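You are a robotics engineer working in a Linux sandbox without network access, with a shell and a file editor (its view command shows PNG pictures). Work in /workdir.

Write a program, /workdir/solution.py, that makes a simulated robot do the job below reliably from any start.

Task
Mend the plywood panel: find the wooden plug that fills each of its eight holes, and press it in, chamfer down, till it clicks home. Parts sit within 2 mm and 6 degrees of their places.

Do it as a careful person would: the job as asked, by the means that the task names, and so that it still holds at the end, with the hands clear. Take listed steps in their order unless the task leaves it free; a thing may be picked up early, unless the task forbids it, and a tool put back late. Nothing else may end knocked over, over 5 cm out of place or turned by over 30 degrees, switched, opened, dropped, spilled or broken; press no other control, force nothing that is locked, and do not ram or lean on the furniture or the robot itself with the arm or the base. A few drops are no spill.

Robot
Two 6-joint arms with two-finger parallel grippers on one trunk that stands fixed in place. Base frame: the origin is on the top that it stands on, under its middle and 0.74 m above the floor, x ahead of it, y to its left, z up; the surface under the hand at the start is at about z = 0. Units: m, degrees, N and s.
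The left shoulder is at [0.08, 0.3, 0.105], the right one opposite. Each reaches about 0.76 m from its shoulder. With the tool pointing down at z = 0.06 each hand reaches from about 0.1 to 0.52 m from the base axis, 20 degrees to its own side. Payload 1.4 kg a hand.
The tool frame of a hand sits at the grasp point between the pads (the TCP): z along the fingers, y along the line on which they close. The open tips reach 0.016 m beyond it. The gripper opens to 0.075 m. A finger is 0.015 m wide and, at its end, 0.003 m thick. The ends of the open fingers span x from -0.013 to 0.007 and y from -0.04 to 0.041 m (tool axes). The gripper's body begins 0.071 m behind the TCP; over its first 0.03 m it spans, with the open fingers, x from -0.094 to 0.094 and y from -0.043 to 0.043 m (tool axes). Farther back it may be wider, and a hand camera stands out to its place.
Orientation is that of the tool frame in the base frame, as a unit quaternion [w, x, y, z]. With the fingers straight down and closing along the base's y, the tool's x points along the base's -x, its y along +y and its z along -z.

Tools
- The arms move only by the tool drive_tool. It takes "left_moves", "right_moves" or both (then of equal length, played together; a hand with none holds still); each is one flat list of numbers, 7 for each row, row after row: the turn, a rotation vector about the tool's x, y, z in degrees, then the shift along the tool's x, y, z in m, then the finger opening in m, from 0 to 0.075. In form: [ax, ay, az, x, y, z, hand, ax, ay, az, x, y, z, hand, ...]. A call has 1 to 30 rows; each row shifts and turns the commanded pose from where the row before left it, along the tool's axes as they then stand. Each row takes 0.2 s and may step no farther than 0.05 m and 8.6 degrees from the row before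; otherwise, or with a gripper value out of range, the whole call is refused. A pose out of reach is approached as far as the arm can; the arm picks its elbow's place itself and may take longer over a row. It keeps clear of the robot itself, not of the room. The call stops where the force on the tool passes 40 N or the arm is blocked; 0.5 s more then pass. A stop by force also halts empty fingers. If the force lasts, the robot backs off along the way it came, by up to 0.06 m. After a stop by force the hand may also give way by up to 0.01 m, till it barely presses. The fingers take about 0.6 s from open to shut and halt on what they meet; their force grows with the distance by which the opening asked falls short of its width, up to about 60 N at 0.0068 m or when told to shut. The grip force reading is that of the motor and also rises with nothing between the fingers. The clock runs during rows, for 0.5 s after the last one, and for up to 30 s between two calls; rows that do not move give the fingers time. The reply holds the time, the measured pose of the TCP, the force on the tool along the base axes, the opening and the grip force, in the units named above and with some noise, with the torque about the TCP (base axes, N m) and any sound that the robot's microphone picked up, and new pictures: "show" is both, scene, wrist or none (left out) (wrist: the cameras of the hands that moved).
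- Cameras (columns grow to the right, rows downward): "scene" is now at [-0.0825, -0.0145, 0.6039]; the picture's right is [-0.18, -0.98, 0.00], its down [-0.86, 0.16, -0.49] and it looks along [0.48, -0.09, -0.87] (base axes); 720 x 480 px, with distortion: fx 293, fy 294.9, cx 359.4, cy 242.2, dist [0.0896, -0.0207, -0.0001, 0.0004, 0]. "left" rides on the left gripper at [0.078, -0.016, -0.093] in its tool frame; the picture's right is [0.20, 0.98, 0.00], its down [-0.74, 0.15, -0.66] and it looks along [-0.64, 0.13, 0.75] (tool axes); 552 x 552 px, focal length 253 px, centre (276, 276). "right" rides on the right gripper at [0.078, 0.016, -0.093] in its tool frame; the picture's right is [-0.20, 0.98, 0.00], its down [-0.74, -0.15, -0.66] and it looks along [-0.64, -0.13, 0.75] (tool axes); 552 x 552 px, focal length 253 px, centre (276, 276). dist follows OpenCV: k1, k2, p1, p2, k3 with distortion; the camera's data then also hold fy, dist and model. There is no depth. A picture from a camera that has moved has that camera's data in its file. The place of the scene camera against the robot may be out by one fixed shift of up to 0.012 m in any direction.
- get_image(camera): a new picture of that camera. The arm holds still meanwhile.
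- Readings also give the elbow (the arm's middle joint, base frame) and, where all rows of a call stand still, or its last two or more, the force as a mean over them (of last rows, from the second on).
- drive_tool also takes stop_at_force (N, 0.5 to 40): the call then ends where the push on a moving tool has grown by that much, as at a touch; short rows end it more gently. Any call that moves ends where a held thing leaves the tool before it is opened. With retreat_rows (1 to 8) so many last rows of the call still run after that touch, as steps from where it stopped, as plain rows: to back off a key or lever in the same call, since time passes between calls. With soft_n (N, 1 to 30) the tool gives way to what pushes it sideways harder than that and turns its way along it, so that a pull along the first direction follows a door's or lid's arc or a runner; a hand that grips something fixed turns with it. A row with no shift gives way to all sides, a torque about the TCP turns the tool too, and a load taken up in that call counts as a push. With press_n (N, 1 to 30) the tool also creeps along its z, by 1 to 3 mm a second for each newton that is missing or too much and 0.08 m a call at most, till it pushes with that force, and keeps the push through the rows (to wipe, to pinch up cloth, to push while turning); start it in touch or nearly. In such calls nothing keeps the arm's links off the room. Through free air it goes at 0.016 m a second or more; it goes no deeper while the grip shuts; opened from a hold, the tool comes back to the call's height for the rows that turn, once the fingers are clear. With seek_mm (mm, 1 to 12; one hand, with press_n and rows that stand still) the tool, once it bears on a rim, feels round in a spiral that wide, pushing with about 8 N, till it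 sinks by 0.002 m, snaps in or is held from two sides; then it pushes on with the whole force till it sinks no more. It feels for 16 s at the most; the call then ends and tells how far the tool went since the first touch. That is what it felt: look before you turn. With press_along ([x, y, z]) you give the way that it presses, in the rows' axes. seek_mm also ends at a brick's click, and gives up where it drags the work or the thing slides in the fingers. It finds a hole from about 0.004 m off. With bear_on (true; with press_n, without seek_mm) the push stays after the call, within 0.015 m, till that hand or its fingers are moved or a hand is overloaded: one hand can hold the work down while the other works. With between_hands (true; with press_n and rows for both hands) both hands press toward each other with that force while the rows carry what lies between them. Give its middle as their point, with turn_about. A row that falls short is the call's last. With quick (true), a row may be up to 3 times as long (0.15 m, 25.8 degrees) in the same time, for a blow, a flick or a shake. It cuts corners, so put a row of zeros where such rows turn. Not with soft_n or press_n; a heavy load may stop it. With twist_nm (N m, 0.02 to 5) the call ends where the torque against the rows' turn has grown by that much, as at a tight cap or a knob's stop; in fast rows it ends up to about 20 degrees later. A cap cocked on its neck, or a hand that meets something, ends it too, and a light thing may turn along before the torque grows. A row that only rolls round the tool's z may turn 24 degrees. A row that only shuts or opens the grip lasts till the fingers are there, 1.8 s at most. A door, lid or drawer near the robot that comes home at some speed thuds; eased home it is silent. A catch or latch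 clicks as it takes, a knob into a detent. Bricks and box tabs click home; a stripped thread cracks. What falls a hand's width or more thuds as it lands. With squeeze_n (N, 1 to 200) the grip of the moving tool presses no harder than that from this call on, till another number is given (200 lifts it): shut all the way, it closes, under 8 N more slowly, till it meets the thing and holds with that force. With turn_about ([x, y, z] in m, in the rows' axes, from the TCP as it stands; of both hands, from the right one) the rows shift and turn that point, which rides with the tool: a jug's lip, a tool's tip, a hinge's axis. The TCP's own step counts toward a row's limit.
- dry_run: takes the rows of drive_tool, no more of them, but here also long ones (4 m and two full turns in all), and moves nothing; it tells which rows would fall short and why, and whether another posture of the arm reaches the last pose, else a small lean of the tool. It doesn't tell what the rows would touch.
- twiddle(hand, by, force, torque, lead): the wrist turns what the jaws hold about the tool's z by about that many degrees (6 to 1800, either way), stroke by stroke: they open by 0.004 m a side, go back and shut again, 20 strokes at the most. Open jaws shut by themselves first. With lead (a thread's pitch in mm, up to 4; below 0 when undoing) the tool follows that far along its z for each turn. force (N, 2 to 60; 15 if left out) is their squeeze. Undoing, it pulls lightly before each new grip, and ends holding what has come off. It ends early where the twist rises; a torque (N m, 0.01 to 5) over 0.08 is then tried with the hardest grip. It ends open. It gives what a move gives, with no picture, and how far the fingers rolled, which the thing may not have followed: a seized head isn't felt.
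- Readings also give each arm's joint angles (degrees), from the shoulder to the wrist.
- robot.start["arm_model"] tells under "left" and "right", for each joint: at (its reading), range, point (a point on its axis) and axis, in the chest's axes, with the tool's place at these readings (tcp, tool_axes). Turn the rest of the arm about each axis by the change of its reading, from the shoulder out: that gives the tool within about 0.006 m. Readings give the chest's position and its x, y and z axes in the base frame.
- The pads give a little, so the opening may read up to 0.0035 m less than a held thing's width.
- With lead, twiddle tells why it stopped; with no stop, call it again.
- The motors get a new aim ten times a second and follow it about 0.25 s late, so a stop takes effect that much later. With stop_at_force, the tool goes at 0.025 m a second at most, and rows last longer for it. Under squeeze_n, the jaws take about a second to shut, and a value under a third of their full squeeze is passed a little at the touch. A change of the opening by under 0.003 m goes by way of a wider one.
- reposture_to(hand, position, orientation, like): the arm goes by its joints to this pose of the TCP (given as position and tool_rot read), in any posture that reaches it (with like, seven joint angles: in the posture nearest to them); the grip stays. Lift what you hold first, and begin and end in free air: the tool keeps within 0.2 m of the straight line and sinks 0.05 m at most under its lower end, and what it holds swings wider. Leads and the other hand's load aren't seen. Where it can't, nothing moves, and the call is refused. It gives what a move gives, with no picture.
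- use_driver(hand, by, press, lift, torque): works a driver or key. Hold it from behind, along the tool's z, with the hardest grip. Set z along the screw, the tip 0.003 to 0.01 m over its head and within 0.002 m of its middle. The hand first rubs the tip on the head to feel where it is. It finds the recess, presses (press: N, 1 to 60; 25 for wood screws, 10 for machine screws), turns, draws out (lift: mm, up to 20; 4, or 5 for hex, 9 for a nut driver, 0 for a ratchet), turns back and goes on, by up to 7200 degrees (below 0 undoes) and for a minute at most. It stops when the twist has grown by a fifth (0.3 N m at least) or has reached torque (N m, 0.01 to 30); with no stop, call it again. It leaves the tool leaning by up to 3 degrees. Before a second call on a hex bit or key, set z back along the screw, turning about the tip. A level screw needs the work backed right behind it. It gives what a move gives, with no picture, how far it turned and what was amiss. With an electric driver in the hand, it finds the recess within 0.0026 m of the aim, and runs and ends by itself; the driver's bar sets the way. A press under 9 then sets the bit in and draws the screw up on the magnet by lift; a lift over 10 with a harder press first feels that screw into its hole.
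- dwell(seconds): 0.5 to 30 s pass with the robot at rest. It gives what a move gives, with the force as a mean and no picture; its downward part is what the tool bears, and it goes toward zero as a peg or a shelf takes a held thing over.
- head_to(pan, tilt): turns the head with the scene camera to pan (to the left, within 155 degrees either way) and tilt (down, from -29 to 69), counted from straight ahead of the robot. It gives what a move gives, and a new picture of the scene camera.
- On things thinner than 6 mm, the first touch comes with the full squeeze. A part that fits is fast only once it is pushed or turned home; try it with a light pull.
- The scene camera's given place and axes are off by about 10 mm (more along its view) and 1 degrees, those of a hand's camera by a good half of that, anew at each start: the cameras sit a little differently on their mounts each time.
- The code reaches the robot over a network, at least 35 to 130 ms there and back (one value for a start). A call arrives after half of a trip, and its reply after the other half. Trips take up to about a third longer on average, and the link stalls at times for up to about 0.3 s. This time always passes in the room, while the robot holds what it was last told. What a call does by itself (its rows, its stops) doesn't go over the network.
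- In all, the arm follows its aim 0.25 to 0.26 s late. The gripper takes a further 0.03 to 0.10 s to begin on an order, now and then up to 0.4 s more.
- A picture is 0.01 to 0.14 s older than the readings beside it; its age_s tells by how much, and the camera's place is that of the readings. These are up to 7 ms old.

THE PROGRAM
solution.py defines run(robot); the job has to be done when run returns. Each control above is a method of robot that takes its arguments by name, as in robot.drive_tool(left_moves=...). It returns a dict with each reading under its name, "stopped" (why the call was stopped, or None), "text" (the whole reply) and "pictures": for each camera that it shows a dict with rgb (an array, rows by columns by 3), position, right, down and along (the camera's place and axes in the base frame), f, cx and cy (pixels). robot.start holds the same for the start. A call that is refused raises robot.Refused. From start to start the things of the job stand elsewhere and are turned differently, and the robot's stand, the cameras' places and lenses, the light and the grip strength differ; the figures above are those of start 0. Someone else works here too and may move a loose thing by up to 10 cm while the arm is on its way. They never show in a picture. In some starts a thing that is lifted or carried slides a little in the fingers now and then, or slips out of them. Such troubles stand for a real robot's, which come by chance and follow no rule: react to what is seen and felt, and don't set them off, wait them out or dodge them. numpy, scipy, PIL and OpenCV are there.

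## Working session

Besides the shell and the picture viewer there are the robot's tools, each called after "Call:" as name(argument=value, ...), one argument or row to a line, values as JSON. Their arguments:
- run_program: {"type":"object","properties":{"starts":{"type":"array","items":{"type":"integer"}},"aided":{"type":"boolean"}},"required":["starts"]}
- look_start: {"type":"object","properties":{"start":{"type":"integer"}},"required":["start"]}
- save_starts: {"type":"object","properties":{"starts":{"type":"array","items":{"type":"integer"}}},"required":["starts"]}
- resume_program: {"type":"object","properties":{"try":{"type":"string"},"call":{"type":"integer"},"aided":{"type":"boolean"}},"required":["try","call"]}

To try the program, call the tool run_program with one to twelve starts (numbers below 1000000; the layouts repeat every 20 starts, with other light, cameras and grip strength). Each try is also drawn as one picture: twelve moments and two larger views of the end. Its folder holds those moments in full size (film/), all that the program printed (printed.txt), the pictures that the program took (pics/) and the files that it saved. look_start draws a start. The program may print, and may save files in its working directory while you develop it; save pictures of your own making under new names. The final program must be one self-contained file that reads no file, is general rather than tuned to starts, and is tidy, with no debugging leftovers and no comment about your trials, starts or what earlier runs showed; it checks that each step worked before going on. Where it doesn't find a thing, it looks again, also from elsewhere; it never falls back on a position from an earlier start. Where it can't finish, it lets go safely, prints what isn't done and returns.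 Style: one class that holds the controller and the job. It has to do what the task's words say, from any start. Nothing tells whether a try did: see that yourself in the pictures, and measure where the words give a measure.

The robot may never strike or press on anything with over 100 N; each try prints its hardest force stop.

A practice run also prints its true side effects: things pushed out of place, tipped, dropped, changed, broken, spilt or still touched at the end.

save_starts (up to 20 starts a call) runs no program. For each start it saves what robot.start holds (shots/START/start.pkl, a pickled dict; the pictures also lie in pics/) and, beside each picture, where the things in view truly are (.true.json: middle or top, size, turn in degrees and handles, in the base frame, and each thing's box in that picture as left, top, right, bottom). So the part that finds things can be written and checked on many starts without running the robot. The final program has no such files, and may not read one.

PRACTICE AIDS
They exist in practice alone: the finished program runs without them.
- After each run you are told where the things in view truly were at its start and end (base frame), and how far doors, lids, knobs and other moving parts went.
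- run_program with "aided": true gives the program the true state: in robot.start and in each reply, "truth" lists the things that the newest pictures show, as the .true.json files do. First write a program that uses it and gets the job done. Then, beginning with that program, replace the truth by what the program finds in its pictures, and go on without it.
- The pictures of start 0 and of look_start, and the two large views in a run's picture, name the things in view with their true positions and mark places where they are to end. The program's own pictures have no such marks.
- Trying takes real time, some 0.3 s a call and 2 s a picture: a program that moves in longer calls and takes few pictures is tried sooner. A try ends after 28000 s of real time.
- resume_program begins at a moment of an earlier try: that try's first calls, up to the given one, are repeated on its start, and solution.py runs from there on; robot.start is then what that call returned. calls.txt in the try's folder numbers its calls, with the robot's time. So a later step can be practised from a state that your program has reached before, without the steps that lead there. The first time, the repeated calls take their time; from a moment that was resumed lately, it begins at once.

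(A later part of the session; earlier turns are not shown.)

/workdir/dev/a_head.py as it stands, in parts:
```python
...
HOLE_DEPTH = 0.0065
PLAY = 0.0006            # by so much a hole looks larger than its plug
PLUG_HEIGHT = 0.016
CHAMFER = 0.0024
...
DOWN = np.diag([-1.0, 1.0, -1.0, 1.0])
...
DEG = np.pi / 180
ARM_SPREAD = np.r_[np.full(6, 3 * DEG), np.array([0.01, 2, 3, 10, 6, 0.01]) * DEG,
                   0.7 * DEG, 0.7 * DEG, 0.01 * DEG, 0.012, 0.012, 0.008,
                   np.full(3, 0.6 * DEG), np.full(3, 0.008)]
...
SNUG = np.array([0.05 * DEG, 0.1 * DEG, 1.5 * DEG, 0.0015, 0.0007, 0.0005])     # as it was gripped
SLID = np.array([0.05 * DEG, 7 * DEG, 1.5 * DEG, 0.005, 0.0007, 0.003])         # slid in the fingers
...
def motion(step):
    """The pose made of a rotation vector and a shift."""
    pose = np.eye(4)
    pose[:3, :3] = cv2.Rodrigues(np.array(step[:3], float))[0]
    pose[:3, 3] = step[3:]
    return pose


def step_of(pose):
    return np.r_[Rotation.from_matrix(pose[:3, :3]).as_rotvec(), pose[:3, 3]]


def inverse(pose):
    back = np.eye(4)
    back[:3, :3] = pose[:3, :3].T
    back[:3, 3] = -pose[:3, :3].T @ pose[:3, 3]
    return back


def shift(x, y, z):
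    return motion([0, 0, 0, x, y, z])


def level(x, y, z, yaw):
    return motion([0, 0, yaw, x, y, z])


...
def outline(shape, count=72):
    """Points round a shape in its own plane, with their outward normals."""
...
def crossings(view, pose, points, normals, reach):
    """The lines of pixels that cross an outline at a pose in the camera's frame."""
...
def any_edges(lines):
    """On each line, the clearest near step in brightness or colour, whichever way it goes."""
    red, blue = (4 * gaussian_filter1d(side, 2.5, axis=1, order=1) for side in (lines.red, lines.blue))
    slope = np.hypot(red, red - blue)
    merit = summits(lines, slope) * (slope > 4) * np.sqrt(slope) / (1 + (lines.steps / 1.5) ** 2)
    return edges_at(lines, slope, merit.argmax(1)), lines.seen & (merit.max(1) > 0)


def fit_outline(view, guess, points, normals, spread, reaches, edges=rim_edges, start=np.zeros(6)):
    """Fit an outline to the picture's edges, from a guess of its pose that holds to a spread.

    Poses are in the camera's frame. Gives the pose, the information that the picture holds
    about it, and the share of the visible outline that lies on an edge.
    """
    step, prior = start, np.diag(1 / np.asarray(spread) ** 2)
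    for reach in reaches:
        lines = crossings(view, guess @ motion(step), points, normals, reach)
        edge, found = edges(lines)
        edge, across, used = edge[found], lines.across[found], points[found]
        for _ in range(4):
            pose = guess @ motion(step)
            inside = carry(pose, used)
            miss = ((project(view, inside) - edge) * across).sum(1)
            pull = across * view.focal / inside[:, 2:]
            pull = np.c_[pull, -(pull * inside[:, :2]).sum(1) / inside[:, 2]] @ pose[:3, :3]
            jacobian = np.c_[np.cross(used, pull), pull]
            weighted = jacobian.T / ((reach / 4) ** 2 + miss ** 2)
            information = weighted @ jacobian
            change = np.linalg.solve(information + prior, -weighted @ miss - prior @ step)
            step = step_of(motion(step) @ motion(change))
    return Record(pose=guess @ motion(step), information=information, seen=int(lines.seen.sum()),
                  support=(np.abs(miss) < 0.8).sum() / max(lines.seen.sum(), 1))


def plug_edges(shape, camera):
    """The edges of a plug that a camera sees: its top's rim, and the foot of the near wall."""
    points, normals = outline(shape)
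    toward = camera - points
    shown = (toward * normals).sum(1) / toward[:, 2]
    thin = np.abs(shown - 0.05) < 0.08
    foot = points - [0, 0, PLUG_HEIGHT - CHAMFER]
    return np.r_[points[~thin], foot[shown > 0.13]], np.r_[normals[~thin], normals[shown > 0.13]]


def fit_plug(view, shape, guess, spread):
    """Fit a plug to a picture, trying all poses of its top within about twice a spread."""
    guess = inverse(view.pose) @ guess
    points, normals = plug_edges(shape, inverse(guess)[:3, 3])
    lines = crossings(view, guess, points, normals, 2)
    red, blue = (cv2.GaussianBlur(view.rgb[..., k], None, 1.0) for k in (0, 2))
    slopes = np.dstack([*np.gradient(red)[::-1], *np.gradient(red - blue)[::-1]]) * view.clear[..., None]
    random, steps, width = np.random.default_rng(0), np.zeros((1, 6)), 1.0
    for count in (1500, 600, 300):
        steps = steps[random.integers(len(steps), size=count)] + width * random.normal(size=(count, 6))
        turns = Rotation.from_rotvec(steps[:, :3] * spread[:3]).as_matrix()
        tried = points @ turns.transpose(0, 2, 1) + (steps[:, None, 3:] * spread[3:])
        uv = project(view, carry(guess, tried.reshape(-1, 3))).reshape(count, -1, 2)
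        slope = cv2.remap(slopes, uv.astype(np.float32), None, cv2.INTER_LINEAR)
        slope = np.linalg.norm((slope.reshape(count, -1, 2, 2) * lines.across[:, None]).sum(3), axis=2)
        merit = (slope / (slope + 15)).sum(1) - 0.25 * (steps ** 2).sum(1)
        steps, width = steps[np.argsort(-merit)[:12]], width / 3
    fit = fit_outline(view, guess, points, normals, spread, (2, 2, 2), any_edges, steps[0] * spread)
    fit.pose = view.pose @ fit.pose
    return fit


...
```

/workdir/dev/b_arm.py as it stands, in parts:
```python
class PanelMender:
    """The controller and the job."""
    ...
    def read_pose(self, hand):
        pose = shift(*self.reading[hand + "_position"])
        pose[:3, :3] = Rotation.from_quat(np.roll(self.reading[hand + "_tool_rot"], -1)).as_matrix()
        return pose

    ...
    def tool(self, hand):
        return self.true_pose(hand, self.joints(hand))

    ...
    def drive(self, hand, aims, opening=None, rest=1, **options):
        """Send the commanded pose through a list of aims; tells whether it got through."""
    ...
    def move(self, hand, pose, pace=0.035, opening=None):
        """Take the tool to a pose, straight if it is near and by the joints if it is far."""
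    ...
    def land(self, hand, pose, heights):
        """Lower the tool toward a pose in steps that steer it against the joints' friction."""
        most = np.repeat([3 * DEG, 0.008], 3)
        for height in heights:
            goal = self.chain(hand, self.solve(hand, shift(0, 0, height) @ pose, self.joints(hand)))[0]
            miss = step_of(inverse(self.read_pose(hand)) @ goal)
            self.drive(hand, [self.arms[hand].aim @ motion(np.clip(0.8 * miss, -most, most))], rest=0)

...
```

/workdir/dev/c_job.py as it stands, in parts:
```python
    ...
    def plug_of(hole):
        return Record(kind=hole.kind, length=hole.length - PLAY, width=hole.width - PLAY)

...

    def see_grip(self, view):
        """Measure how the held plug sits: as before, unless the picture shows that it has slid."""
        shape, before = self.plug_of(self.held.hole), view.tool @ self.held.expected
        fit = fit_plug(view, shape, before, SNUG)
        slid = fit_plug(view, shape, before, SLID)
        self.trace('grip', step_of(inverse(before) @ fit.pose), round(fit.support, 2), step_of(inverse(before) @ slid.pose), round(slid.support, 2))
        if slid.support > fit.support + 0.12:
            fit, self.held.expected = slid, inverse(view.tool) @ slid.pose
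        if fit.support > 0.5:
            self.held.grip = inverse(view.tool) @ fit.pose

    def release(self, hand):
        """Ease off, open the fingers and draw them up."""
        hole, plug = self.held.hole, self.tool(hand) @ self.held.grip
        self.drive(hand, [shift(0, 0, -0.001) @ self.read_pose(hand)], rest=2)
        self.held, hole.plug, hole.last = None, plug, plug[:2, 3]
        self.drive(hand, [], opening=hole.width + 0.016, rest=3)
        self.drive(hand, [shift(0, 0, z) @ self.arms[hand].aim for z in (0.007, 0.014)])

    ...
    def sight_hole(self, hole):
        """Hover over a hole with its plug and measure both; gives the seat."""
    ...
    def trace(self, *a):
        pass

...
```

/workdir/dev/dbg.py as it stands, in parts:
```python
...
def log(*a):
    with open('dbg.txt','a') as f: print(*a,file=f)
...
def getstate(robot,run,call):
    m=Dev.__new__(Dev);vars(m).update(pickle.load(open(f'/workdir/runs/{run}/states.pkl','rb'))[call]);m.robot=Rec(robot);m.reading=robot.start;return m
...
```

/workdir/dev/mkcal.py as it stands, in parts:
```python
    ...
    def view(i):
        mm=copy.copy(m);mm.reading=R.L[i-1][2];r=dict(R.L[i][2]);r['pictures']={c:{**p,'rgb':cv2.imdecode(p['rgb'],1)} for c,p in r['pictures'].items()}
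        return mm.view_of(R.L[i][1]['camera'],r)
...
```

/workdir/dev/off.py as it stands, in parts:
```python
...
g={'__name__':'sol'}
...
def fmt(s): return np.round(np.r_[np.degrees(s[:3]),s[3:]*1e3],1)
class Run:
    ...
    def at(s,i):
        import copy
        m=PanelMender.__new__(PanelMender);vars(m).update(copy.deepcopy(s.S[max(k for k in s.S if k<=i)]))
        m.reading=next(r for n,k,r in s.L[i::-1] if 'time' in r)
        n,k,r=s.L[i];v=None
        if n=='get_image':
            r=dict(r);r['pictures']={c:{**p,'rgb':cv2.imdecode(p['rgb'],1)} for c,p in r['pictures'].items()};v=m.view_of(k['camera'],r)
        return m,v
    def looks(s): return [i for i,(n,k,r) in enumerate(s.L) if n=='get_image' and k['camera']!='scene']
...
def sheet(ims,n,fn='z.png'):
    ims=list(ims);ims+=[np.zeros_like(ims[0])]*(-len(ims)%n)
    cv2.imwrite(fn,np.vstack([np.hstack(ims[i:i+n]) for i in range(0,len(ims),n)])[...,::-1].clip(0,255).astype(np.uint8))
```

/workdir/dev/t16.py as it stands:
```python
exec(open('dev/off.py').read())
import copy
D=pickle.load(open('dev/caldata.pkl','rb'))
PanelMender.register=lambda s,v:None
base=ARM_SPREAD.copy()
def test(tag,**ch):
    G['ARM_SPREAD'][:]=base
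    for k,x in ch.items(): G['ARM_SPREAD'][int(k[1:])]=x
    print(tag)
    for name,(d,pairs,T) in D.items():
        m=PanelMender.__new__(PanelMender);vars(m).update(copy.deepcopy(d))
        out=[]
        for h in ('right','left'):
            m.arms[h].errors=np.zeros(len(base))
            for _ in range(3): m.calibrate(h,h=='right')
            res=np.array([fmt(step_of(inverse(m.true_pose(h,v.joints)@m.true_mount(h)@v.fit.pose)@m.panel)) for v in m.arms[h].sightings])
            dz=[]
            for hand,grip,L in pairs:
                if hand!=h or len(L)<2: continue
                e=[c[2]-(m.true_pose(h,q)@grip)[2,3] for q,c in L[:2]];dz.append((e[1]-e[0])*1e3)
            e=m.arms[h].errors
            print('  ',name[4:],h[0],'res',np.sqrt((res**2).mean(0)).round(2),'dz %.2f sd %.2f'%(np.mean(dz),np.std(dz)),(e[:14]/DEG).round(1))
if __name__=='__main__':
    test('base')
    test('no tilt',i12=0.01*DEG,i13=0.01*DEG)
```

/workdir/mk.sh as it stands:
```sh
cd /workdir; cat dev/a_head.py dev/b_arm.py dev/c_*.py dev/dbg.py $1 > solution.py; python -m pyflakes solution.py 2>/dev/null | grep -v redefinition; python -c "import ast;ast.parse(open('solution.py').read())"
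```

```bash
cd /workdir; python dev/mkcal.py 013 >/dev/null 2>&1; cat > dev/t17.py <<'E'
exec(open('dev/t16.py').read().split("if __name__")[0])
test('wide y',i13=3*DEG)
test('wide y, no x',i13=3*DEG,i12=0.01*DEG)
test('wide y, few sag',i13=3*DEG,i12=0.01*DEG,i7=0.01*DEG,i8=0.01*DEG,i10=0.01*DEG)
E
python dev/t17.py; python - <<'E'
import pickle
L=pickle.load(open('/workdir/runs/019_start22/log.pkl','rb'))
for i in (0,1,50,100,200): print({k:v for k,v in L[i][2].items() if k.startswith('chest')})
print(L[0][2]['arm_model']['right'])
E
```

```text
wide y
   start22 r res [0.09 0.06 0.15 0.72 0.38 0.26] dz 0.26 sd 0.52 [-0.   0.5 -0.4  0.3  1.9  4.2  0.   1.6 -0.3  9.3  0.2 -0.   0.1 -1.2]
   start22 l res [0.07 0.06 0.16 0.68 0.93 0.3 ] dz -0.08 sd 0.15 [ 1.   0.5  1.  -1.2  1.3  3.2  0.   0.4  0.8  8.1 -0.3  0.  -0.1 -1.3]
   start24 r res [0.12 0.09 0.15 0.72 0.56 0.27] dz 1.05 sd 0.60 [-0.   0.5  0.2  0.1  1.  -0.7  0.   0.9  2.   7.9  0.1 -0.  -0.  -1.5]
   start24 l res [0.04 0.04 0.12 0.6  0.87 0.34] dz 0.47 sd 0.53 [ 0.1 -0.   1.3  2.1 -0.7  1.1  0.   0.8  0.4  7.6 -0.1  0.   0.  -1.2]
   start25 r res [0.17 0.06 0.14 0.4  0.43 0.26] dz 1.16 sd 0.45 [-0.  -0.  -0.4 -0.9  1.5 -2.2 -0.   1.1  1.   8.8 -0.1 -0.  -0.  -0.9]
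   start25 l res [0.08 0.04 0.18 0.6  0.9  0.37] dz 1.30 sd 0.73 [ 0.8 -1.   1.6 -1.8  1.2  3.8  0.   0.9 -0.6  8.  -0.4 -0.   0.3 -1. ]
wide y, no x
   start22 r res [0.08 0.08 0.15 0.72 0.37 0.29] dz 0.32 sd 0.67 [-1.4  0.5 -0.4  0.3  1.9  4.1  0.   1.5 -0.2  9.2  0.3  0.   0.  -1.2]
   start22 l res [0.06 0.06 0.16 0.67 0.96 0.3 ] dz -0.06 sd 0.15 [ 2.3  0.5  0.9 -1.2  1.3  3.2 -0.   0.4  0.8  8.2 -0.3 -0.  -0.  -1.2]
   start24 r res [0.12 0.09 0.15 0.71 0.56 0.27] dz 1.02 sd 0.64 [ 0.5  0.5  0.2  0.1  1.  -0.7 -0.   0.9  2.   7.9  0.1 -0.  -0.  -1.5]
   start24 l res [0.04 0.04 0.12 0.59 0.87 0.34] dz 0.47 sd 0.52 [-0.4 -0.   1.3  2.1 -0.7  1.1 -0.   0.8  0.4  7.5 -0.1 -0.   0.  -1.3]
   start25 r res [0.17 0.06 0.14 0.4  0.43 0.28] dz 1.13 sd 0.45 [ 0.1 -0.  -0.4 -0.9  1.5 -2.2  0.   1.1  1.   8.8 -0.1  0.  -0.  -0.9]
   start25 l res [0.06 0.04 0.18 0.58 0.86 0.34] dz 1.05 sd 0.61 [ 0.7 -0.7  1.6 -1.8  1.2  3.8 -0.   1.  -0.4  7.7 -0.3 -0.   0.  -1.2]
wide y, few sag
   start22 r res [0.07 0.06 0.14 0.73 0.37 0.39] dz 1.19 sd 0.68 [-0.8  1.1 -0.4  0.1  1.9  4.2 -0.   0.   0.   9.3 -0.  -0.   0.  -1.2]
   start22 l res [0.06 0.06 0.16 0.69 0.96 0.3 ] dz -0.09 sd 0.16 [ 1.8  0.7  1.1 -1.2  1.3  3.2 -0.   0.   0.   8.7 -0.  -0.   0.  -1.3]
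   start24 r res [0.14 0.08 0.14 0.72 0.59 0.42] dz 1.48 sd 0.69 [ 0.6  0.9  0.7 -0.1  1.  -0.7 -0.   0.   0.   9.6  0.   0.  -0.  -1.5]
   start24 l res [0.04 0.04 0.14 0.61 0.9  0.32] dz 0.52 sd 0.49 [-0.5  0.5  1.1  2.3 -0.7  1.1 -0.   0.   0.   8.   0.   0.   0.  -1.3]
   start25 r res [0.15 0.07 0.14 0.4  0.44 0.36] dz 2.05 sd 0.43 [ 0.4  0.3 -0.1 -1.   1.5 -2.2 -0.   0.   0.   9.9 -0.  -0.  -0.  -0.9]
   start25 l res [0.06 0.04 0.16 0.58 0.89 0.39] dz 1.14 sd 0.69 [ 0.5 -0.2  1.4 -1.8  1.2  3.8 -0.   0.   0.   7.5 -0.   0.   0.  -1.3]
{'chest position': [-0.0002, 0.0, 0.105], 'chest axes': [[1.0, 0.0, 0.0], [0.0, 1.0, 0.0], [0.0, 0.0, 1.0]]}
{'chest position': [-0.0002, 0.0, 0.105], 'chest axes': [[1.0, 0.0, 0.0], [0.0, 1.0, 0.0], [0.0, 0.0, 1.0]]}
{'chest position': [-0.0002, 0.0, 0.105], 'chest axes': [[1.0, 0.0, 0.0], [0.0, 1.0, 0.0], [0.0, 0.0, 1.0]]}
{'chest position': [-0.0002, 0.0, 0.105], 'chest axes': [[1.0, 0.0, 0.0], [0.0, 1.0, 0.0], [0.0, 0.0, 1.0]]}
{'chest position': [-0.0002, 0.0, 0.105], 'chest axes': [[1.0, 0.0, 0.0], [0.0, 1.0, 0.0], [0.0, 0.0, 1.0]]}
{'at': [0.39, 25.93, 0.0, 73.67, 81.97, 89.63, -0.31], 'range': [[-148.0, 173.0], [-88.0, 118.0], [0.0, 0.0], [2.0, 175.0], [-88.0, 88.0], [2.0, 178.0], [-118.0, 118.0]], 'point': [[0.06, -0.3, -0.0409], [0.08, -0.2998, 0.0], [0.08, -0.2998, 0.0], [0.1955, -0.2991, 0.2374], [0.447, -0.2974, 0.2557], [0.4845, -0.2971, 0.1807], [0.444, -0.2972, 0.1465]], 'axis': [[0.0, 0.0, 1.0], [-0.0068, 1.0, 0.0], [0.0, 0.0, 0.0], [-0.0068, 1.0, 0.0], [-0.0068, 1.0, 0.0], [-0.9996, -0.0068, 0.0274], [-0.0275, 0.0063, -0.9996]], 'slides': [False, False, False, False, False, False, False], 'tcp': [0.3964, -0.2969, 0.0167], 'tool_axes': [[-0.9996, -0.0122, 0.0274], [-0.012, 0.9999, 0.0067], [-0.0275, 0.0063, -0.9996]]}
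```

```bash
cd /workdir; sed -i 's/0.7 \* DEG, 0.7 \* DEG, 0.01 \* DEG, 0.012/0.3 * DEG, 2 * DEG, 0.01 * DEG, 0.012/' dev/a_head.py; cat > dev/t18.py <<'E'
exec(open('dev/off.py').read())
import copy,sys
D=pickle.load(open('dev/caldata.pkl','rb'))
for name in sys.argv[1:]:
    R=Run(name);H=D[name][0]['holes'];cur=None;n=0
    print(name)
    for i in R.looks():
        h=R.S[i]['held']
        if not h: cur=None;continue
        if cur is None or not np.allclose(cur[0],h.origin): cur=(h.origin,h.expected.copy());n=0
        n+=1
        if n!=2 or R.L[i][1]['camera']!='right':continue
        m,v=R.at(i)
        T=[t for t in R.L[i][2].get('truth',[]) if abs(t['size'][0]+0.0003-h.hole.length)<0.0015 and 'plug' in t['name']]
        if not T or v.tool[2,3]>0.09: continue
        k=min(H,key=lambda k:abs(k.length-h.hole.length));S=m.plug_of(k)
        P=v.tool@cur[1];P[2,3]=T[0]['centre'][2]+0.008
        f=fit_plug(v,S,P,np.array([.001,.002,.03,.003,.0007,.003]));g=fit_plug(v,S,P,SLID)
        print('  ',i,round(k.length*1e3),'tilt',T[0]['tilt'],fmt(step_of(inverse(P)@f.pose))[2:],round(f.support,2),'slid',fmt(step_of(inverse(P)@g.pose))[[1,3,5]],round(g.support,2))
    del R
E
python dev/t18.py 019_start22 019_start24 019_start25
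```

```text
019_start22
   59 83 tilt 0 [ 0.2  0.7 -0.7 -1.4] 0.8 slid [ 0.3  0.6 -1.2] 0.8
   83 25 tilt 0 [ 0.   1.2 -0.4 -0.4] 0.72 slid [ 2.3  1.2 -0. ] 0.92
   107 30 tilt 0 [-0.   0.8 -0.5 -0.4] 0.91 slid [2.6 0.9 0.1] 0.94
   154 59 tilt 0 [ 0.1  1.6 -0.4 -0.4] 0.93 slid [ 0.4  1.4 -0.1] 0.93
   187 46 tilt 0 [ 0.1  0.9 -0.4  0.4] 0.86 slid [-0.   1.   0.4] 0.88
   245 62 tilt 1 [-0.7  0.9 -0.7 -0.5] 0.79 slid [1.2 0.7 0.2] 0.83
   292 20 tilt 0 [-0.   1.  -0.5  0. ] 0.88 slid [2.6 1.3 0.1] 0.95
   339 40 tilt 1 [ 0.   1.1 -0.5 -0.5] 0.9 slid [-1.1  1.2 -1. ] 0.93
019_start24
   81 58 tilt 0 [ 0.7  1.2 -0.3 -0.1] 0.82 slid [-0.5  1.5 -0.7] 0.8
   105 82 tilt 1 [ 0.7  0.5 -0.6 -0.9] 0.79 slid [ 1.1  0.2 -0.2] 0.81
   137 30 tilt 0 [-0.   0.8 -0.3 -0.4] 0.72 slid [2.2 0.5 0.4] 0.88
   215 30 tilt 2 [-0.   0.8 -0.5  0.4] 0.71 slid [2.2 0.7 1. ] 0.88
   310 25 tilt 0 [-0.   0.3 -0.3 -0.7] 0.77 slid [ 2.1  0.1 -0.1] 0.92
   337 62 tilt 0 [-0.2  0.7 -0.5 -0.2] 0.72 slid [-0.5  0.9 -0.6] 0.73
   384 20 tilt 3 [-0.   0.8 -0.5 -0.9] 0.73 slid [ 2.4  0.5 -0.3] 0.84
   461 20 tilt 3 [-0.   0.3 -0.1 -0.9] 0.76 slid [ 2.5  0.4 -0.7] 0.89
   535 20 tilt 3 [-0.   1.4 -0.9 -2.3] 0.77 slid [-23.7 -17.6  -4.3] 0.4
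   598 46 tilt 1 [ 0.   0.7 -0.4 -0.3] 0.81 slid [ 0.3  0.5 -0. ] 0.83
   661 40 tilt 0 [-0.   0.9 -0.4 -0.3] 0.74 slid [1.9 0.6 0.5] 0.92
019_start25
   61 82 tilt 0 [ 0.6  1.8 -0.6 -2.1] 0.75 slid [ 0.1  1.7 -2.1] 0.75
   103 30 tilt 0 [-0.  -1.  -0.5  0.3] 0.77 slid [ 2.3 -1.1  0.9] 0.97
   190 30 tilt 3 [-0.  -0.3 -0.5 -0.5] 0.84 slid [ 2.4 -0.4  0.2] 0.94
   280 30 tilt 1 [-0.   0.7 -0.5  0. ] 0.8 slid [1.9 0.5 0.5] 0.93
   368 30 tilt 2 [-0.  -0.4 -0.6 -0.3] 0.81 slid [ 2.4 -0.4  0.2] 0.96
   433 58 tilt 0 [-0.2  1.4 -0.7 -0.7] 0.87 slid [ 0.5  1.2 -0.3] 0.91
   489 62 tilt 2 [-0.2  2.7 -0.9 -1.4] 0.73 slid [1.9 1.9 0.2] 0.85
   565 46 tilt 26 [ 0.5  1.8 -0.5 -0.9] 0.79 slid [-4.  -4.5 -0.9] 0.65
   650 46 tilt 1 [-0.3  2.9 -0.6 -0.9] 0.79 slid [3.  2.1 1. ] 0.88
   711 20 tilt 0 [ 0.   2.5 -0.7 -2.2] 0.8 slid [ 1.9  1.8 -1.3] 0.83
   752 25 tilt 2 [-0.   0.7 -0.3 -0.5] 0.84 slid [2.2 0.4 0.2] 0.94
   832 25 tilt 2 [ 0.   1.3 -0.4  0.2] 0.76 slid [2.2 1.1 0.8] 0.95
   1140 25 tilt 2 [-0.   0.8 -0.5 -0.6] 0.73 slid [ 2.7  0.8 -0.1] 0.97
```

```bash
cd /workdir; awk '$1>=532 && $1<=582 || /truth/ && p; {if ($1!="truth") p=($1>=532 && $1<=582)}' runs/019_start25/dbg.txt | cut -c1-170; cat > dev/t19.py <<'E'
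exec(open('dev/off.py').read())
R=Run('019_start25');ims=[]
for i in [i for i in R.looks() if 532<i<582]:
    m,v=R.at(i);ims.append(cv2.resize(v.rgb[130:330,180:400],None,fx=1.7,fy=1.7,interpolation=cv2.INTER_CUBIC));print(i,[(t['centre'],t['tilt'],t['yaw']) for t in R.L[i][2]['truth'] if 'small oval' in t['name']])
sheet(ims,4)
E
python dev/t19.py
```

```text
532 996s blob [0.328 0.017] [[25, 0.14, 0.44, 20.1], [20, 0.75, 0.45, 19.9]]
532 996s blob [0.465 0.123] [[40, 0.18, 0.34, 19.9], [46, 1.34, 0.61, 19.8]]
532 996s blob [0.394 0.13 ] [[25, 0.1, 0.61, 19.8], [46, 0.19, 0.52, 19.7]]
532 996s TROUBLE the plug for the round hole of 25 by 25 mm could not be placed for sure
532 996s ===== oval hole of 46 by 20 mm 1
534 1004s blob [ 0.363 -0.69 ] [[46, 0.06, 0.85, 21.2], [25, 0.84, 0.26, 19.9]]
534 1004s plan right False 37.144 [ 0.3624 -0.6909  0.0212] 42.5967
539 1009s down [ 0.1 -0.   0.   0.2 -0.8  3.3]
540 1011s shut 0.0187 0.0205
         truth [([0.36, -0.686, 0.061], 10, -137.0)] [ 0.363  -0.6903  0.0684]
542 1012s grip [ 0.  -0.   0.9  1.2 -0.6  2.1] 0.73 [ 0.   1.3  0.  -0.1 -0.4  3.9] 0.88
         truth [([0.298, -0.61, 0.104], 10, -52.0)] [ 0.2994 -0.6111  0.1141]
544 1016s spots 1229
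544 1016s relay to [ 0.3118 -0.6202  0.02  ] 0.0
553 1028s ===== oval hole of 46 by 20 mm 2
555 1029s blob [ 0.312 -0.62 ] [[46, 0.09, 0.81, 21.1], [25, 0.89, 0.27, 19.9]]
555 1029s plan right True 1.3213 [ 0.3122 -0.6207  0.0211] -0.5443
560 1034s down [ 0.2 -0.3  0.1 -0.4 -0.4 -0.7]
561 1035s shut 0.019 0.0205
         truth [([0.311, -0.618, 0.053], 0, 0.0)] [ 0.3124 -0.6217  0.062 ]
563 1036s grip [ 0.   0.1  1.2  1.2 -0.6  0.2] 0.6 [ -0.  -26.7   1.3  -1.1  -0.5  -5.1] 0.75
         truth [([0.361, -0.132, 0.055], 26, -95.0)] [ 0.3669 -0.1338  0.0581]
565 1041s grip [-0.   0.   0.   0.1  0.2  0.1] 0.92 [-0.   2.4 -0.3  0.1  0.2  1. ] 0.92
565 1041s panel [ 0.1  0.1  0.1 -2.9 -0.   0.6] 0.96 100 1.0 21
572 1047s   landed [ 0.1  0.   0.3 -0.6 -0.3  5.4] [-0.1, -0.1, 0.3]
578 1070s   seek [ 2.4  5.6  1.2  6.4 -0.7  3.7] [1.8, 2.9, 2.2] False
         truth [([0.353, -0.139, 0.043], 22, -97.0)] [ 0.3593 -0.1411  0.0464]
581 1072s grip [-0.   0.   0.1  0.2  0.2 -0.1] 0.92 [-0.   5.7  0.2  0.7  0.1  1. ] 0.96
581 1072s panel [ 0.   0.1 -0.   0.2  0.1  0.1] 0.97 129 1.0 38
534 [([0.36, -0.686, 0.012], 0, -137.0)]
542 [([0.36, -0.686, 0.061], 10, -137.0)]
544 [([0.298, -0.61, 0.104], 10, -52.0)]
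555 [([0.31, -0.616, 0.012], 0, 0.0)]
563 [([0.311, -0.618, 0.053], 0, 0.0)]
565 [([0.361, -0.132, 0.055], 26, -95.0)]
581 [([0.353, -0.139, 0.043], 22, -97.0)]
```

View /workdir/z.png

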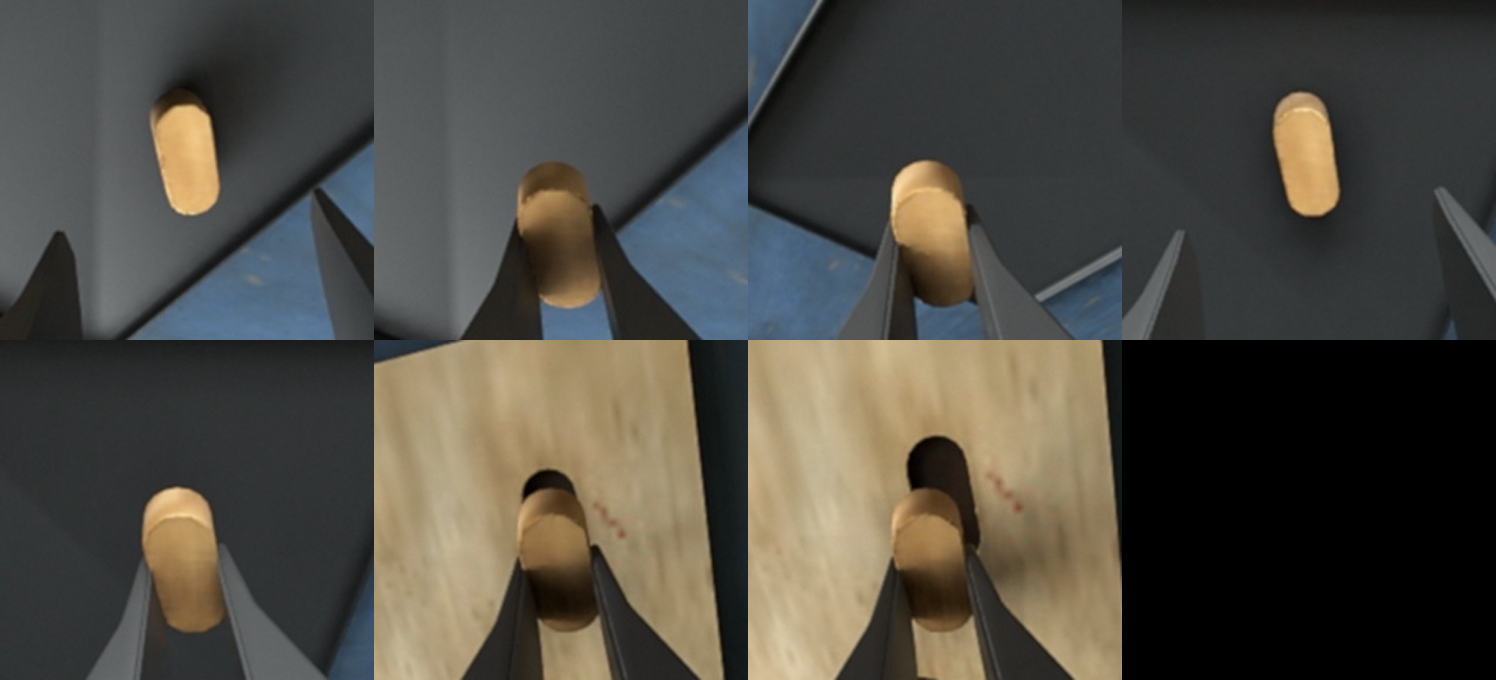

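```bash
cd /workdir; cat > dev/mkheld.py <<'E'
exec(open('dev/off.py').read())
import copy,sys
D=pickle.load(open('dev/caldata.pkl','rb'));out=[]
for name in sys.argv[1:]:
    R=Run(name);H=D[name][0]['holes'];cur=None;n=0;prev=None
    for i in R.looks():
        h=R.S[i]['held']
        if not h: cur=None;prev=i;continue
        if cur is None or not np.allclose(cur[0],h.origin): cur=(h.origin,h.expected.copy());n=0
        n+=1
        if n>2:continue
        m,v=R.at(i)
        T=[t for t in R.L[i][2].get('truth',[]) if abs(t['size'][0]+0.0003-h.hole.length)<0.0015 and 'plug' in t['name']]
        if not T or v.tool[2,3]>0.09: continue
        k=min(H,key=lambda k:abs(k.length-h.hole.length))
        P=v.tool@cur[1];P[2,3]=T[0]['centre'][2]+0.008
        v.rgb=v.rgb.astype(np.uint8);out.append((name,i,'held%d'%n,v,k,P))
        if n==1:
            m,v=R.at(prev);P=h.origin.copy();P[2,3]=0.02 if P[2,3]>0.018 else 0.016;v.rgb=v.rgb.astype(np.uint8);out.append((name,prev,'lying',v,k,P))
    del R
pickle.dump(out,open('dev/held.pkl','wb'))
E
python dev/mkheld.py 019_start22 019_start24 019_start25; cat > dev/t20.py <<'E'
exec(open('dev/off.py').read())
from collections import defaultdict
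data=pickle.load(open('dev/held.pkl','rb'));res=defaultdict(list)
for name,i,tag,v,k,P in data:
    v.rgb=v.rgb.astype(np.float32)
    S=PanelMender.plug_of(k)
    f=fit_plug(v,S,P,np.array([.001,.001,.03,.002,.0007,.0001]));pose=inverse(v.pose)@f.pose
    cam=inverse(pose)[:3,3];pts,n=outline(S);shown=((cam-pts)*n).sum(1)/cam[2]
    def miss(p,nn):
        l=crossings(v,pose,p,nn,2.5);e,ok=any_edges(l);d=((e-l.uv)*l.across).sum(1)
        return d,ok,l
    d,ok,l=miss(pts,n);d2,ok2,l2=miss(pts-[0,0,PLUG_HEIGHT-CHAMFER],n)
    md=lambda x:np.median(x) if len(x)>2 else np.nan
    res[name[-2:],tag,k.kind].append([md(d[ok&(shown<-0.2)]),md(d[ok&(shown>0.25)]),md(d2[ok2&(shown>0.25)]),md(d[ok&(shown<-0.03)&(shown>-0.2)&(n[:,1]>0)]),md(d[ok&(shown<-0.03)&(shown>-0.2)&(n[:,1]<0)]),f.support,*(step_of(inverse(P)@f.pose)[3:5]*1e3)])
    v.rgb=None
import warnings;warnings.simplefilter('ignore')
print('far near foot side+ side- support dx dy')
for key in sorted(res,key=lambda k:(k[1],k[2])): print(*key,len(res[key]),np.nanmean(res[key],0).round(2))
E
python dev/t20.py
```

```text
far near foot side+ side- support dx dy
22 held1 boat 3 [-0.22  0.26 -0.16 -1.25 -0.85  0.79  0.12 -0.41]
24 held1 boat 2 [-0.02 -0.47  0.2    nan -0.53  0.76  1.41 -0.52]
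25 held1 boat 3 [-0.14  0.01  0.   -0.99   nan  0.81  1.   -0.52]
22 held1 oval 3 [-0.26  0.19 -0.23   nan -0.86  0.86  0.37 -0.45]
24 held1 oval 4 [ 0.03  0.17  0.04   nan   nan  0.66  0.74 -0.69]
25 held1 oval 5 [-0.22 -0.28  0.21   nan   nan  0.72  1.87 -0.69]
22 held1 round 6 [-0.33  0.07 -0.19   nan   nan  0.89  0.27 -0.19]
24 held1 round 9 [-0.18 -0.46  0.28   nan   nan  0.7   0.82 -0.43]
25 held1 round 9 [ 0.03 -0.92  0.16   nan   nan  0.77  0.97 -0.4 ]
22 held2 boat 2 [-0.28 -0.1  -0.04   nan -0.5   0.81  0.83 -0.35]
24 held2 boat 2 [-0.13 -1.09  0.03   nan -0.34  0.75  0.63 -0.29]
25 held2 boat 2 [-0.3  -0.54  0.09   nan   nan  0.68  0.41 -0.83]
22 held2 oval 2 [-0.06 -0.29  0.05   nan   nan  0.8   0.97 -0.44]
24 held2 oval 2 [-0.07 -0.81  0.03   nan   nan  0.76  0.57 -0.4 ]
25 held2 oval 3 [-0.55 -1.26 -0.03   nan   nan  0.7   1.86 -0.41]
22 held2 round 4 [-0.1  -0.21 -0.1    nan   nan  0.86  0.82 -0.45]
24 held2 round 7 [-0.22 -0.87  0.02   nan   nan  0.71  0.22 -0.23]
25 held2 round 8 [-0.12 -0.76  0.02   nan   nan  0.8   0.2  -0.49]
22 lying boat 3 [-0.19 -0.02 -0.16 -1.12 -0.47  0.82 -0.07  0.17]
24 lying boat 2 [-0.13  0.   -0.53 -0.24 -0.66  0.91  0.67 -0.16]
25 lying boat 3 [-0.31 -0.28  0.39 -0.17 -0.27  0.91 -0.67 -0.02]
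22 lying oval 3 [-0.35 -0.07 -0.26 -0.56 -0.24  0.89  0.03 -0.07]
24 lying oval 4 [-0.18 -0.13  0.01 -0.55 -0.04  0.86  0.29 -0.07]
25 lying oval 5 [-0.33 -0.07 -0.14 -0.16 -0.28  0.89  0.72  0.01]
22 lying round 6 [-0.36 -0.07 -0.33 -0.38 -0.31  0.96  0.05  0.01]
24 lying round 9 [-0.16  0.13 -0.27 -0.13 -0.2   0.92  0.11  0.17]
25 lying round 9 [-0.05  0.29 -0.27 -0.1  -0.09  0.88 -0.02 -0.  ]
```

```bash
cd /workdir; python - <<'E'
s=open('dev/a_head.py').read()
s=s.replace('''        edge, across, used = edge[found], lines.across[found], points[found]
''','''        edge, used = edge[found], points[found]
        across = (lines.across * np.linalg.norm(normals, axis=1, keepdims=True))[found]
''')
s=s.replace('''    Poses are in the camera's frame. Gives''','''    Poses are in the camera's frame, and a short normal marks a vague edge. Gives''')
a=s.index('def plug_edges');b=s.index('def fit_plug')
s=s[:a]+'''def plug_edges(shape, camera):
    """The edges of a plug that a camera sees: its top's rim, and the foot of the near wall."""
    points, normals = outline(shape)
    toward = camera - points
    shown = (toward * normals).sum(1) / toward[:, 2]
    far, near = shown < -0.03, shown > 0.13
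    return (np.r_[points[far], points[near] - [0, 0, PLUG_HEIGHT - CHAMFER],
                  points[near] - 0.0002 * normals[near]],
            np.r_[normals[far], normals[near], 0.4 * normals[near]])


'''+s[b:]
s=s.replace("PLAY = 0.0006 ","PLAY = 0.0007 ")
open('dev/a_head.py','w').write(s)
E
cat > dev/t21.py <<'E'
exec(open('dev/off.py').read())
from collections import defaultdict
data=pickle.load(open('dev/held.pkl','rb'));res=defaultdict(list)
for name,i,tag,v,k,P in data:
    v.rgb=v.rgb.astype(np.float32)
    S=PanelMender.plug_of(k)
    a=fit_plug(v,S,P,SNUG);b=fit_plug(v,S,P,np.array([.001,.002,.03,.003,.0007,.003]));c=fit_plug(v,S,P,SLID)
    d=fit_plug(v,S,P@motion([0,6*DEG,0,0,0,0.002]),SNUG);e=fit_plug(v,S,P@motion([0,0,0,0,0,0.003]),SNUG)
    r=[a.support,step_of(inverse(P)@a.pose)[5]*1e3,step_of(inverse(P)@b.pose)[5]*1e3,c.support,*fmt(step_of(inverse(P)@c.pose))[[1,5]],d.support,e.support]
    res[tag,k.kind].append(r)
    if a.support<0.75 or abs(r[4])>4: print(name,i,tag,k.kind,np.round(r,2))
    v.rgb=None
print('snug sup, z | free z | slid sup, pitch, z | sup if 6deg off, if 3mm off')
for key in sorted(res): print(*key,len(res[key]),np.mean(res[key],0).round(2),np.std(res[key],0).round(2))
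E
python dev/t21.py
```

```text
019_start25 555 lying oval [  0.99  -0.19  -0.34   0.99 -20.1   -1.6    0.92   0.99]
019_start25 565 held2 oval [ 0.96 -0.49 -0.69  0.78 -4.5  -0.7   0.8   0.79]
019_start25 673 lying round [ 0.99 -0.36 -0.77  1.   -4.7   1.2   0.94  0.99]
snug sup, z | free z | slid sup, pitch, z | sup if 6deg off, if 3mm off
held1 boat 8 [ 0.92 -0.08 -0.12  0.94 -0.66 -0.6   0.78  0.83] [0.05 0.34 0.49 0.04 0.9  1.07 0.08 0.05]
held1 oval 12 [ 0.95 -0.13 -0.21  0.96 -0.08 -0.28  0.72  0.85] [0.06 1.13 1.51 0.03 1.41 2.15 0.08 0.13]
held1 round 24 [0.96 0.21 0.27 0.97 0.85 0.37 0.8  0.92] [0.04 0.78 1.27 0.02 1.23 1.25 0.1  0.08]
held2 boat 6 [ 0.96 -0.49 -0.77  0.96 -0.12 -0.88  0.81  0.86] [0.05 0.42 0.68 0.04 0.49 0.93 0.05 0.08]
held2 oval 7 [ 0.96 -0.24 -0.32  0.95 -0.17  0.    0.76  0.83] [0.02 0.43 0.54 0.07 1.89 0.36 0.12 0.07]
held2 round 19 [ 0.96 -0.04 -0.11  0.95  1.27  0.15  0.78  0.93] [0.04 0.3  0.5  0.05 0.27 0.53 0.06 0.1 ]
lying boat 8 [ 0.96 -0.62 -1.42  0.97  0.18 -1.89  0.76  0.86] [0.02 0.47 1.13 0.03 1.06 1.25 0.09 0.06]
lying oval 12 [ 0.97 -0.54 -0.84  0.98 -2.64 -1.3   0.81  0.88] [0.03 0.81 1.25 0.02 5.28 1.47 0.1  0.17]
lying round 24 [ 0.97 -0.39 -0.73  0.97 -2.1  -0.42  0.87  0.96] [0.03 0.59 1.07 0.03 1.06 1.21 0.08 0.06]
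```

```bash
cd /workdir
python - <<'E'
s=open('dev/c_job.py').read()
a=s.index('    def see_grip');b=s.index('    def release')
s=s[:a]+'''    def see_grip(self, view):
        """Measure how the held plug sits: as before, unless the picture shows that it has slid."""
        shape, expected = self.plug_of(self.held.hole), view.tool @ self.held.expected
        fit = fit_plug(view, shape, expected, SNUG)
        self.trace('grip', step_of(inverse(expected) @ fit.pose), round(fit.support, 2))
        if fit.support < 0.87:
            slid = fit_plug(view, shape, expected, SLID)
            self.trace('   slid', step_of(inverse(expected) @ slid.pose), round(slid.support, 2))
            if slid.support > max(fit.support + 0.08, 0.82):
                fit, self.held.expected = slid, inverse(view.tool) @ slid.pose
        if fit.support > 0.6:
            self.held.grip = inverse(view.tool) @ fit.pose

'''+s[b:]
open('dev/c_job.py','w').write(s)
E
cat > dev/e8.py <<'E'
def run(robot):
    import json
    cfg=json.load(open('/workdir/dev/cfg.json'))
    m=getstate(robot,cfg['run'],cfg['state']);h='right';k=m.held.hole
    m.arms[h].aim=m.read_pose(h);m.arms[h].opening=0
    for x in m.holes: x.length+=cfg.get('grow',0);x.width+=cfg.get('grow',0)
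    def T(): return [(t['centre'][2],t['tilt']) for t in m.robot.get_image(camera=h)['truth'] if abs(t['size'][0]+0.0005-k.length)<0.0015]
    def s(tag): r=m.reading;log('  ',tag,'%.1f'%r['time'],fmt(step_of(inverse(seat)@m.tool(h)@m.held.grip)),r['right_wrist_force'],m.fast)
    try:
        g=m.held.grip
        m.held.grip=m.held.expected=motion([0,0,0,g[0,3],0,cfg.get('z',0.0085)])@DOWN
        for mode in cfg['modes']:
          for dx,dy,dyaw in cfg['offs']:
            log('off',mode,dx,dy,dyaw)
            seat=m.sight_hole(k);m.fast=False
            rim=shift(0,0,HOLE_DEPTH)@seat@level(dx*1e-3,dy*1e-3,0,dyaw*DEG)@inverse(m.held.grip)
            m.move(h,shift(0,0,0.012)@rim,pace=0.01);m.land(h,rim,np.array([9,6,3.5,1.5,0,-2])*1e-3);s('landed')
            if mode=='A':
                m.drive(h,[],rest=12,press_n=15);s('press')
            elif mode=='B':
                m.drive(h,[],rest=2,press_n=15,seek_mm=2);s('seek2')
            elif mode=='D':
                for j in range(6):
                    now=m.tool(h);goal=rim.copy();goal[:3,3]=now[:3,3]-[0,0,0.006]
                    m.land(h,goal,[0]);s('push')
                    if m.fast: break
            if not m.fast: log('      ',T())
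            m.drive(h,[shift(0,0,0.008*i)@m.arms[h].aim for i in range(1,7)],rest=0);m.arms[h].aim=m.read_pose(h)
    except Exception: log(traceback.format_exc())
E
echo '{"run":"019_start25","state":103,"grow":0.0003,"modes":["A","B","D"],"offs":[[0,0,0],[1.3,0,0],[-1.3,0,0],[0,1.3,0],[0,-1.3,0]]}' > dev/cfg.json; sh mk.sh dev/e8.py
```

```text
(no output)
```

Call:
resume_program(
  try="019_start25",
  call=103,
  aided=true,
)

```text
start 25: the program ran to its end; ended at 364 s after 177 calls; force stops 0; side effects: plug round l is still touched; picture: runs/020_start25/film.png
truly, at the start (base frame, m): plywood panel middle [0.285, -0.272, 0.012], turned -93.0 degrees; small boat plug middle [0.395, 0.05, 0.012], turned -103.0 degrees; tiny round plug middle [0.391, 0.14, 0.012], turned -89.0 degrees; large oval plug middle [0.317, 0.118, 0.012], turned -81.0 degrees; small oval plug middle [0.36, -0.686, 0.012], turned -137.0 degrees; large round plug middle [0.463, 0.133, 0.012], turned -89.0 degrees; large boat plug middle [0.294, -0.629, 0.012], turned -90.0 degrees; small round plug middle [0.324, 0.023, 0.012], turned -89.0 degrees; plug tray middle [0.392, 0.08, 0.006], turned -89.0 degrees; plug tray middle [0.364, -0.644, 0.006], turned -102.0 degrees; sound board middle [0.666, 0.054, 0.036], turned -90.0 degrees; sound board middle [0.67, 0.051, 0.012], turned -89.0 degrees
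truly, at the end (base frame, m): plywood panel middle [0.285, -0.272, 0.012], turned -93.0 degrees; medium round plug middle [0.242, -0.112, 0.064], turned 35.0 degrees; small boat plug middle [0.395, 0.05, 0.012], turned -103.0 degrees; tiny round plug middle [0.391, 0.14, 0.012], turned -89.0 degrees; large oval plug middle [0.317, 0.118, 0.012], turned -81.0 degrees; large round plug middle [0.463, 0.133, 0.012], turned -89.0 degrees; large boat plug middle [0.344, -0.331, 0.026], turned -93.0 degrees; small round plug middle [0.324, 0.023, 0.012], turned -89.0 degrees; plug tray middle [0.392, 0.08, 0.006], turned -89.0 degrees; sealed glue tub middle [0.66, 0.7, 0.062], turned -105.0 degrees
```

```bash
cd /workdir; grep -v truth $(ls -d runs/* | tail -1)/dbg.txt | grep -vE '>>|panel' | sed -E 's/\[ */[/g; s/  +/ /g' | cut -c1-110
```

```text
off A 0 0 0
3 194s grip [0. 0. 0.8 2. -0.3 -2.6] 0.99
 landed 199.9 [0.1 0.1 -0.2 -0. -0.4 5. ] [0.4, 1.3, -0.1] False
 press 202.8 [-0.2 -0.6 -0.1 0. -0.3 0.1] [1.2, 1.4, 15.8] True
off A 1.3 0 0
14 206s grip [0. 0. 0.8 1.9 -0.4 -2.5] 1.0
 landed 211.7 [0. -0.2 -0.1 1.5 -0.1 7.4] [-0.3, -0.3, 3.6] False
 press 214.7 [-0.1 -0.2 -0.1 0.2 -0.1 -0.4] [1.2, 0.9, 15.1] True
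off A -1.3 0 0
25 217s grip [0. 0. 0.5 2. -0.4 -2.5] 1.0
 landed 223.4 [-0. -0.1 0. -1.5 0.7 7.1] [-0.6, -0.5, 2.1] False
 press 226.4 [-0.1 -0.7 0. -1.4 0.8 6.3] [1.8, 1.4, 15.4] False
 [(0.032, 0)]
off A 0 1.3 0
37 229s grip [0. 0. -0.2 2. -0.4 -2.5] 1.0
 landed 235.3 [-0. -0.2 0. 0.4 1.4 7.1] [1.2, 0.3, 3.3] False
 press 238.3 [-0.4 -0.6 0.1 0. 1.1 -0.4] [1.2, 1.2, 14.8] True
off A 0 -1.3 0
48 241s grip [0. 0. 0.9 2. -0.4 -2.4] 1.0
 landed 247.2 [0.1 0.1 -0. -0. -1.4 6.1] [0.1, -0.2, 1.8] False
 press 250.1 [-0.2 -0.7 -0.3 0.3 -0.5 -0.3] [2.0, 1.3, 14.8] True
off B 0 0 0
59 253s grip [0. 0. 0.5 2. -0.4 -2.4] 0.99
 landed 259.0 [0.1 -0.1 -0. 0.2 -0.7 5.6] [-0.5, 0.4, 0.7] False
 seek2 261.2 [-0. 0.1 0.1 -0.5 -0.1 0.6] [-0.1, -0.7, -1.3] True
off B 1.3 0 0
70 264s grip [0. 0. 0.8 2. -0.4 -2.4] 1.0
 landed 270.0 [-0.1 0.1 -0. 1.1 -0. 7.3] [-0.5, -0.4, 2.6] False
 seek2 272.4 [-0.3 -0.1 0.2 -0.6 0.1 0.6] [1.8, -0.9, 0.3] True
off B -1.3 0 0
81 275s grip [0. 0. -0.3 2.1 -0.4 -2.4] 1.0
 landed 281.2 [0. -0.2 -0.1 -0.5 0.3 6.3] [-0.1, -0.4, 2.2] False
 seek2 283.6 [-0.1 -0.5 0. -0.9 -0.1 0.6] [-0.1, -0.7, -0.6] True
off B 0 1.3 0
92 286s grip [0. 0. 0.4 2. -0.4 -2.4] 1.0
 landed 292.6 [0.1 0.1 -0.1 -0.3 1. 7.2] [1.3, 0.8, 2.4] False
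 seek2 295.1 [-0.4 -0.3 0.2 -0.8 -0. 0.9] [-0.8, -0.9, -0.3] True
off B 0 -1.3 0
103 298s grip [0. 0. 0.4 2. -0.4 -2.3] 1.0
 landed 304.0 [0.2 0.2 -0.1 -0. -0.6 5.3] [0.3, 0.2, 0.3] False
 seek2 306.3 [-0.1 -0.7 -0.1 -0.4 0.2 0.5] [0.2, -0.4, -0.7] True
off D 0 0 0
114 309s grip [0. 0. 0.5 2. -0.4 -2.3] 0.99
 landed 315.2 [-0. -0.1 0.1 -0.2 0.7 5.3] [0.1, -0.4, 0.7] False
 push 316.0 [-0.1 0.1 -0.3 -0.3 0.6 1.4] [0.9, 0.7, 2.0] False
 push 316.8 [-0.1 0.1 -0.3 -0.3 0.1 0.5] [1.2, 0.6, 4.6] True
off D 1.3 0 0
126 320s grip [0. 0. 1. 2. -0.5 -2.3] 1.0
 landed 325.6 [-0. -0.1 -0.1 1.9 -0.2 7.6] [0.5, 1.4, 3.5] False
 push 326.4 [0. -0.3 -0.1 1.7 -0.6 7.3] [2.1, 2.3, 7.8] False
 push 327.2 [-0. -0.4 -0.1 1.7 -0.3 7.1] [1.9, 3.1, 10.2] False
 push 327.9 [0. -0.3 -0.1 1.7 -0.3 6.6] [-2.3, -0.1, 12.6] False
 push 328.9 [-0.1 -0.6 0.3 2. 0.2 6.5] [-2.2, -1.2, 14.7] False
 push 329.7 [-0.2 -0.5 0.3 2.1 0.6 6.2] [-1.3, -2.3, 19.1] False
 push 330.5 [-0.2 -0.5 -0.1 1.9 -0.5 6. ] [-1.0, -0.4, 20.8] False
 [(0.032, 1)]
off D -1.3 0 0
144 334s grip [0. 0. 0.8 2.1 -0.4 -2.3] 1.0
 landed 340.4 [-0.1 -0.2 0.1 -0.8 -0.6 5.6] [-0.6, 0.0, 1.6] False
 push 341.2 [0. 0.1 0.1 -0.6 -0.4 0.6] [0.5, 0.1, 2.7] True
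off D 0 1.3 0
155 344s grip [0. 0. 0.5 2.1 -0.4 -2.3] 0.99
 landed 350.0 [-0.2 0.1 0. -0.3 0.7 5.9] [2.4, -0.2, 0.9] False
 push 350.8 [-0.1 -0.1 0. -0.4 0.8 1.5] [0.3, 0.4, 2.8] False
 push 351.6 [-0.2 -0. -0.1 -0.2 0.3 0.6] [0.5, 0.5, 4.1] True
off D 0 -1.3 0
167 354s grip [0. 0. -0. 2.1 -0.4 -2.3] 1.0
 landed 360.4 [0. 0.1 0.1 -0.5 -1. 5.3] [0.1, 0.4, 0.4] False
 push 361.2 [0.1 0.2 0.1 -0.3 -1.6 1.5] [0.5, 0.3, 1.5] False
 push 361.9 [0.1 -0. -0.1 -0.2 -1.9 0.1] [1.9, 3.2, 5.4] True
```

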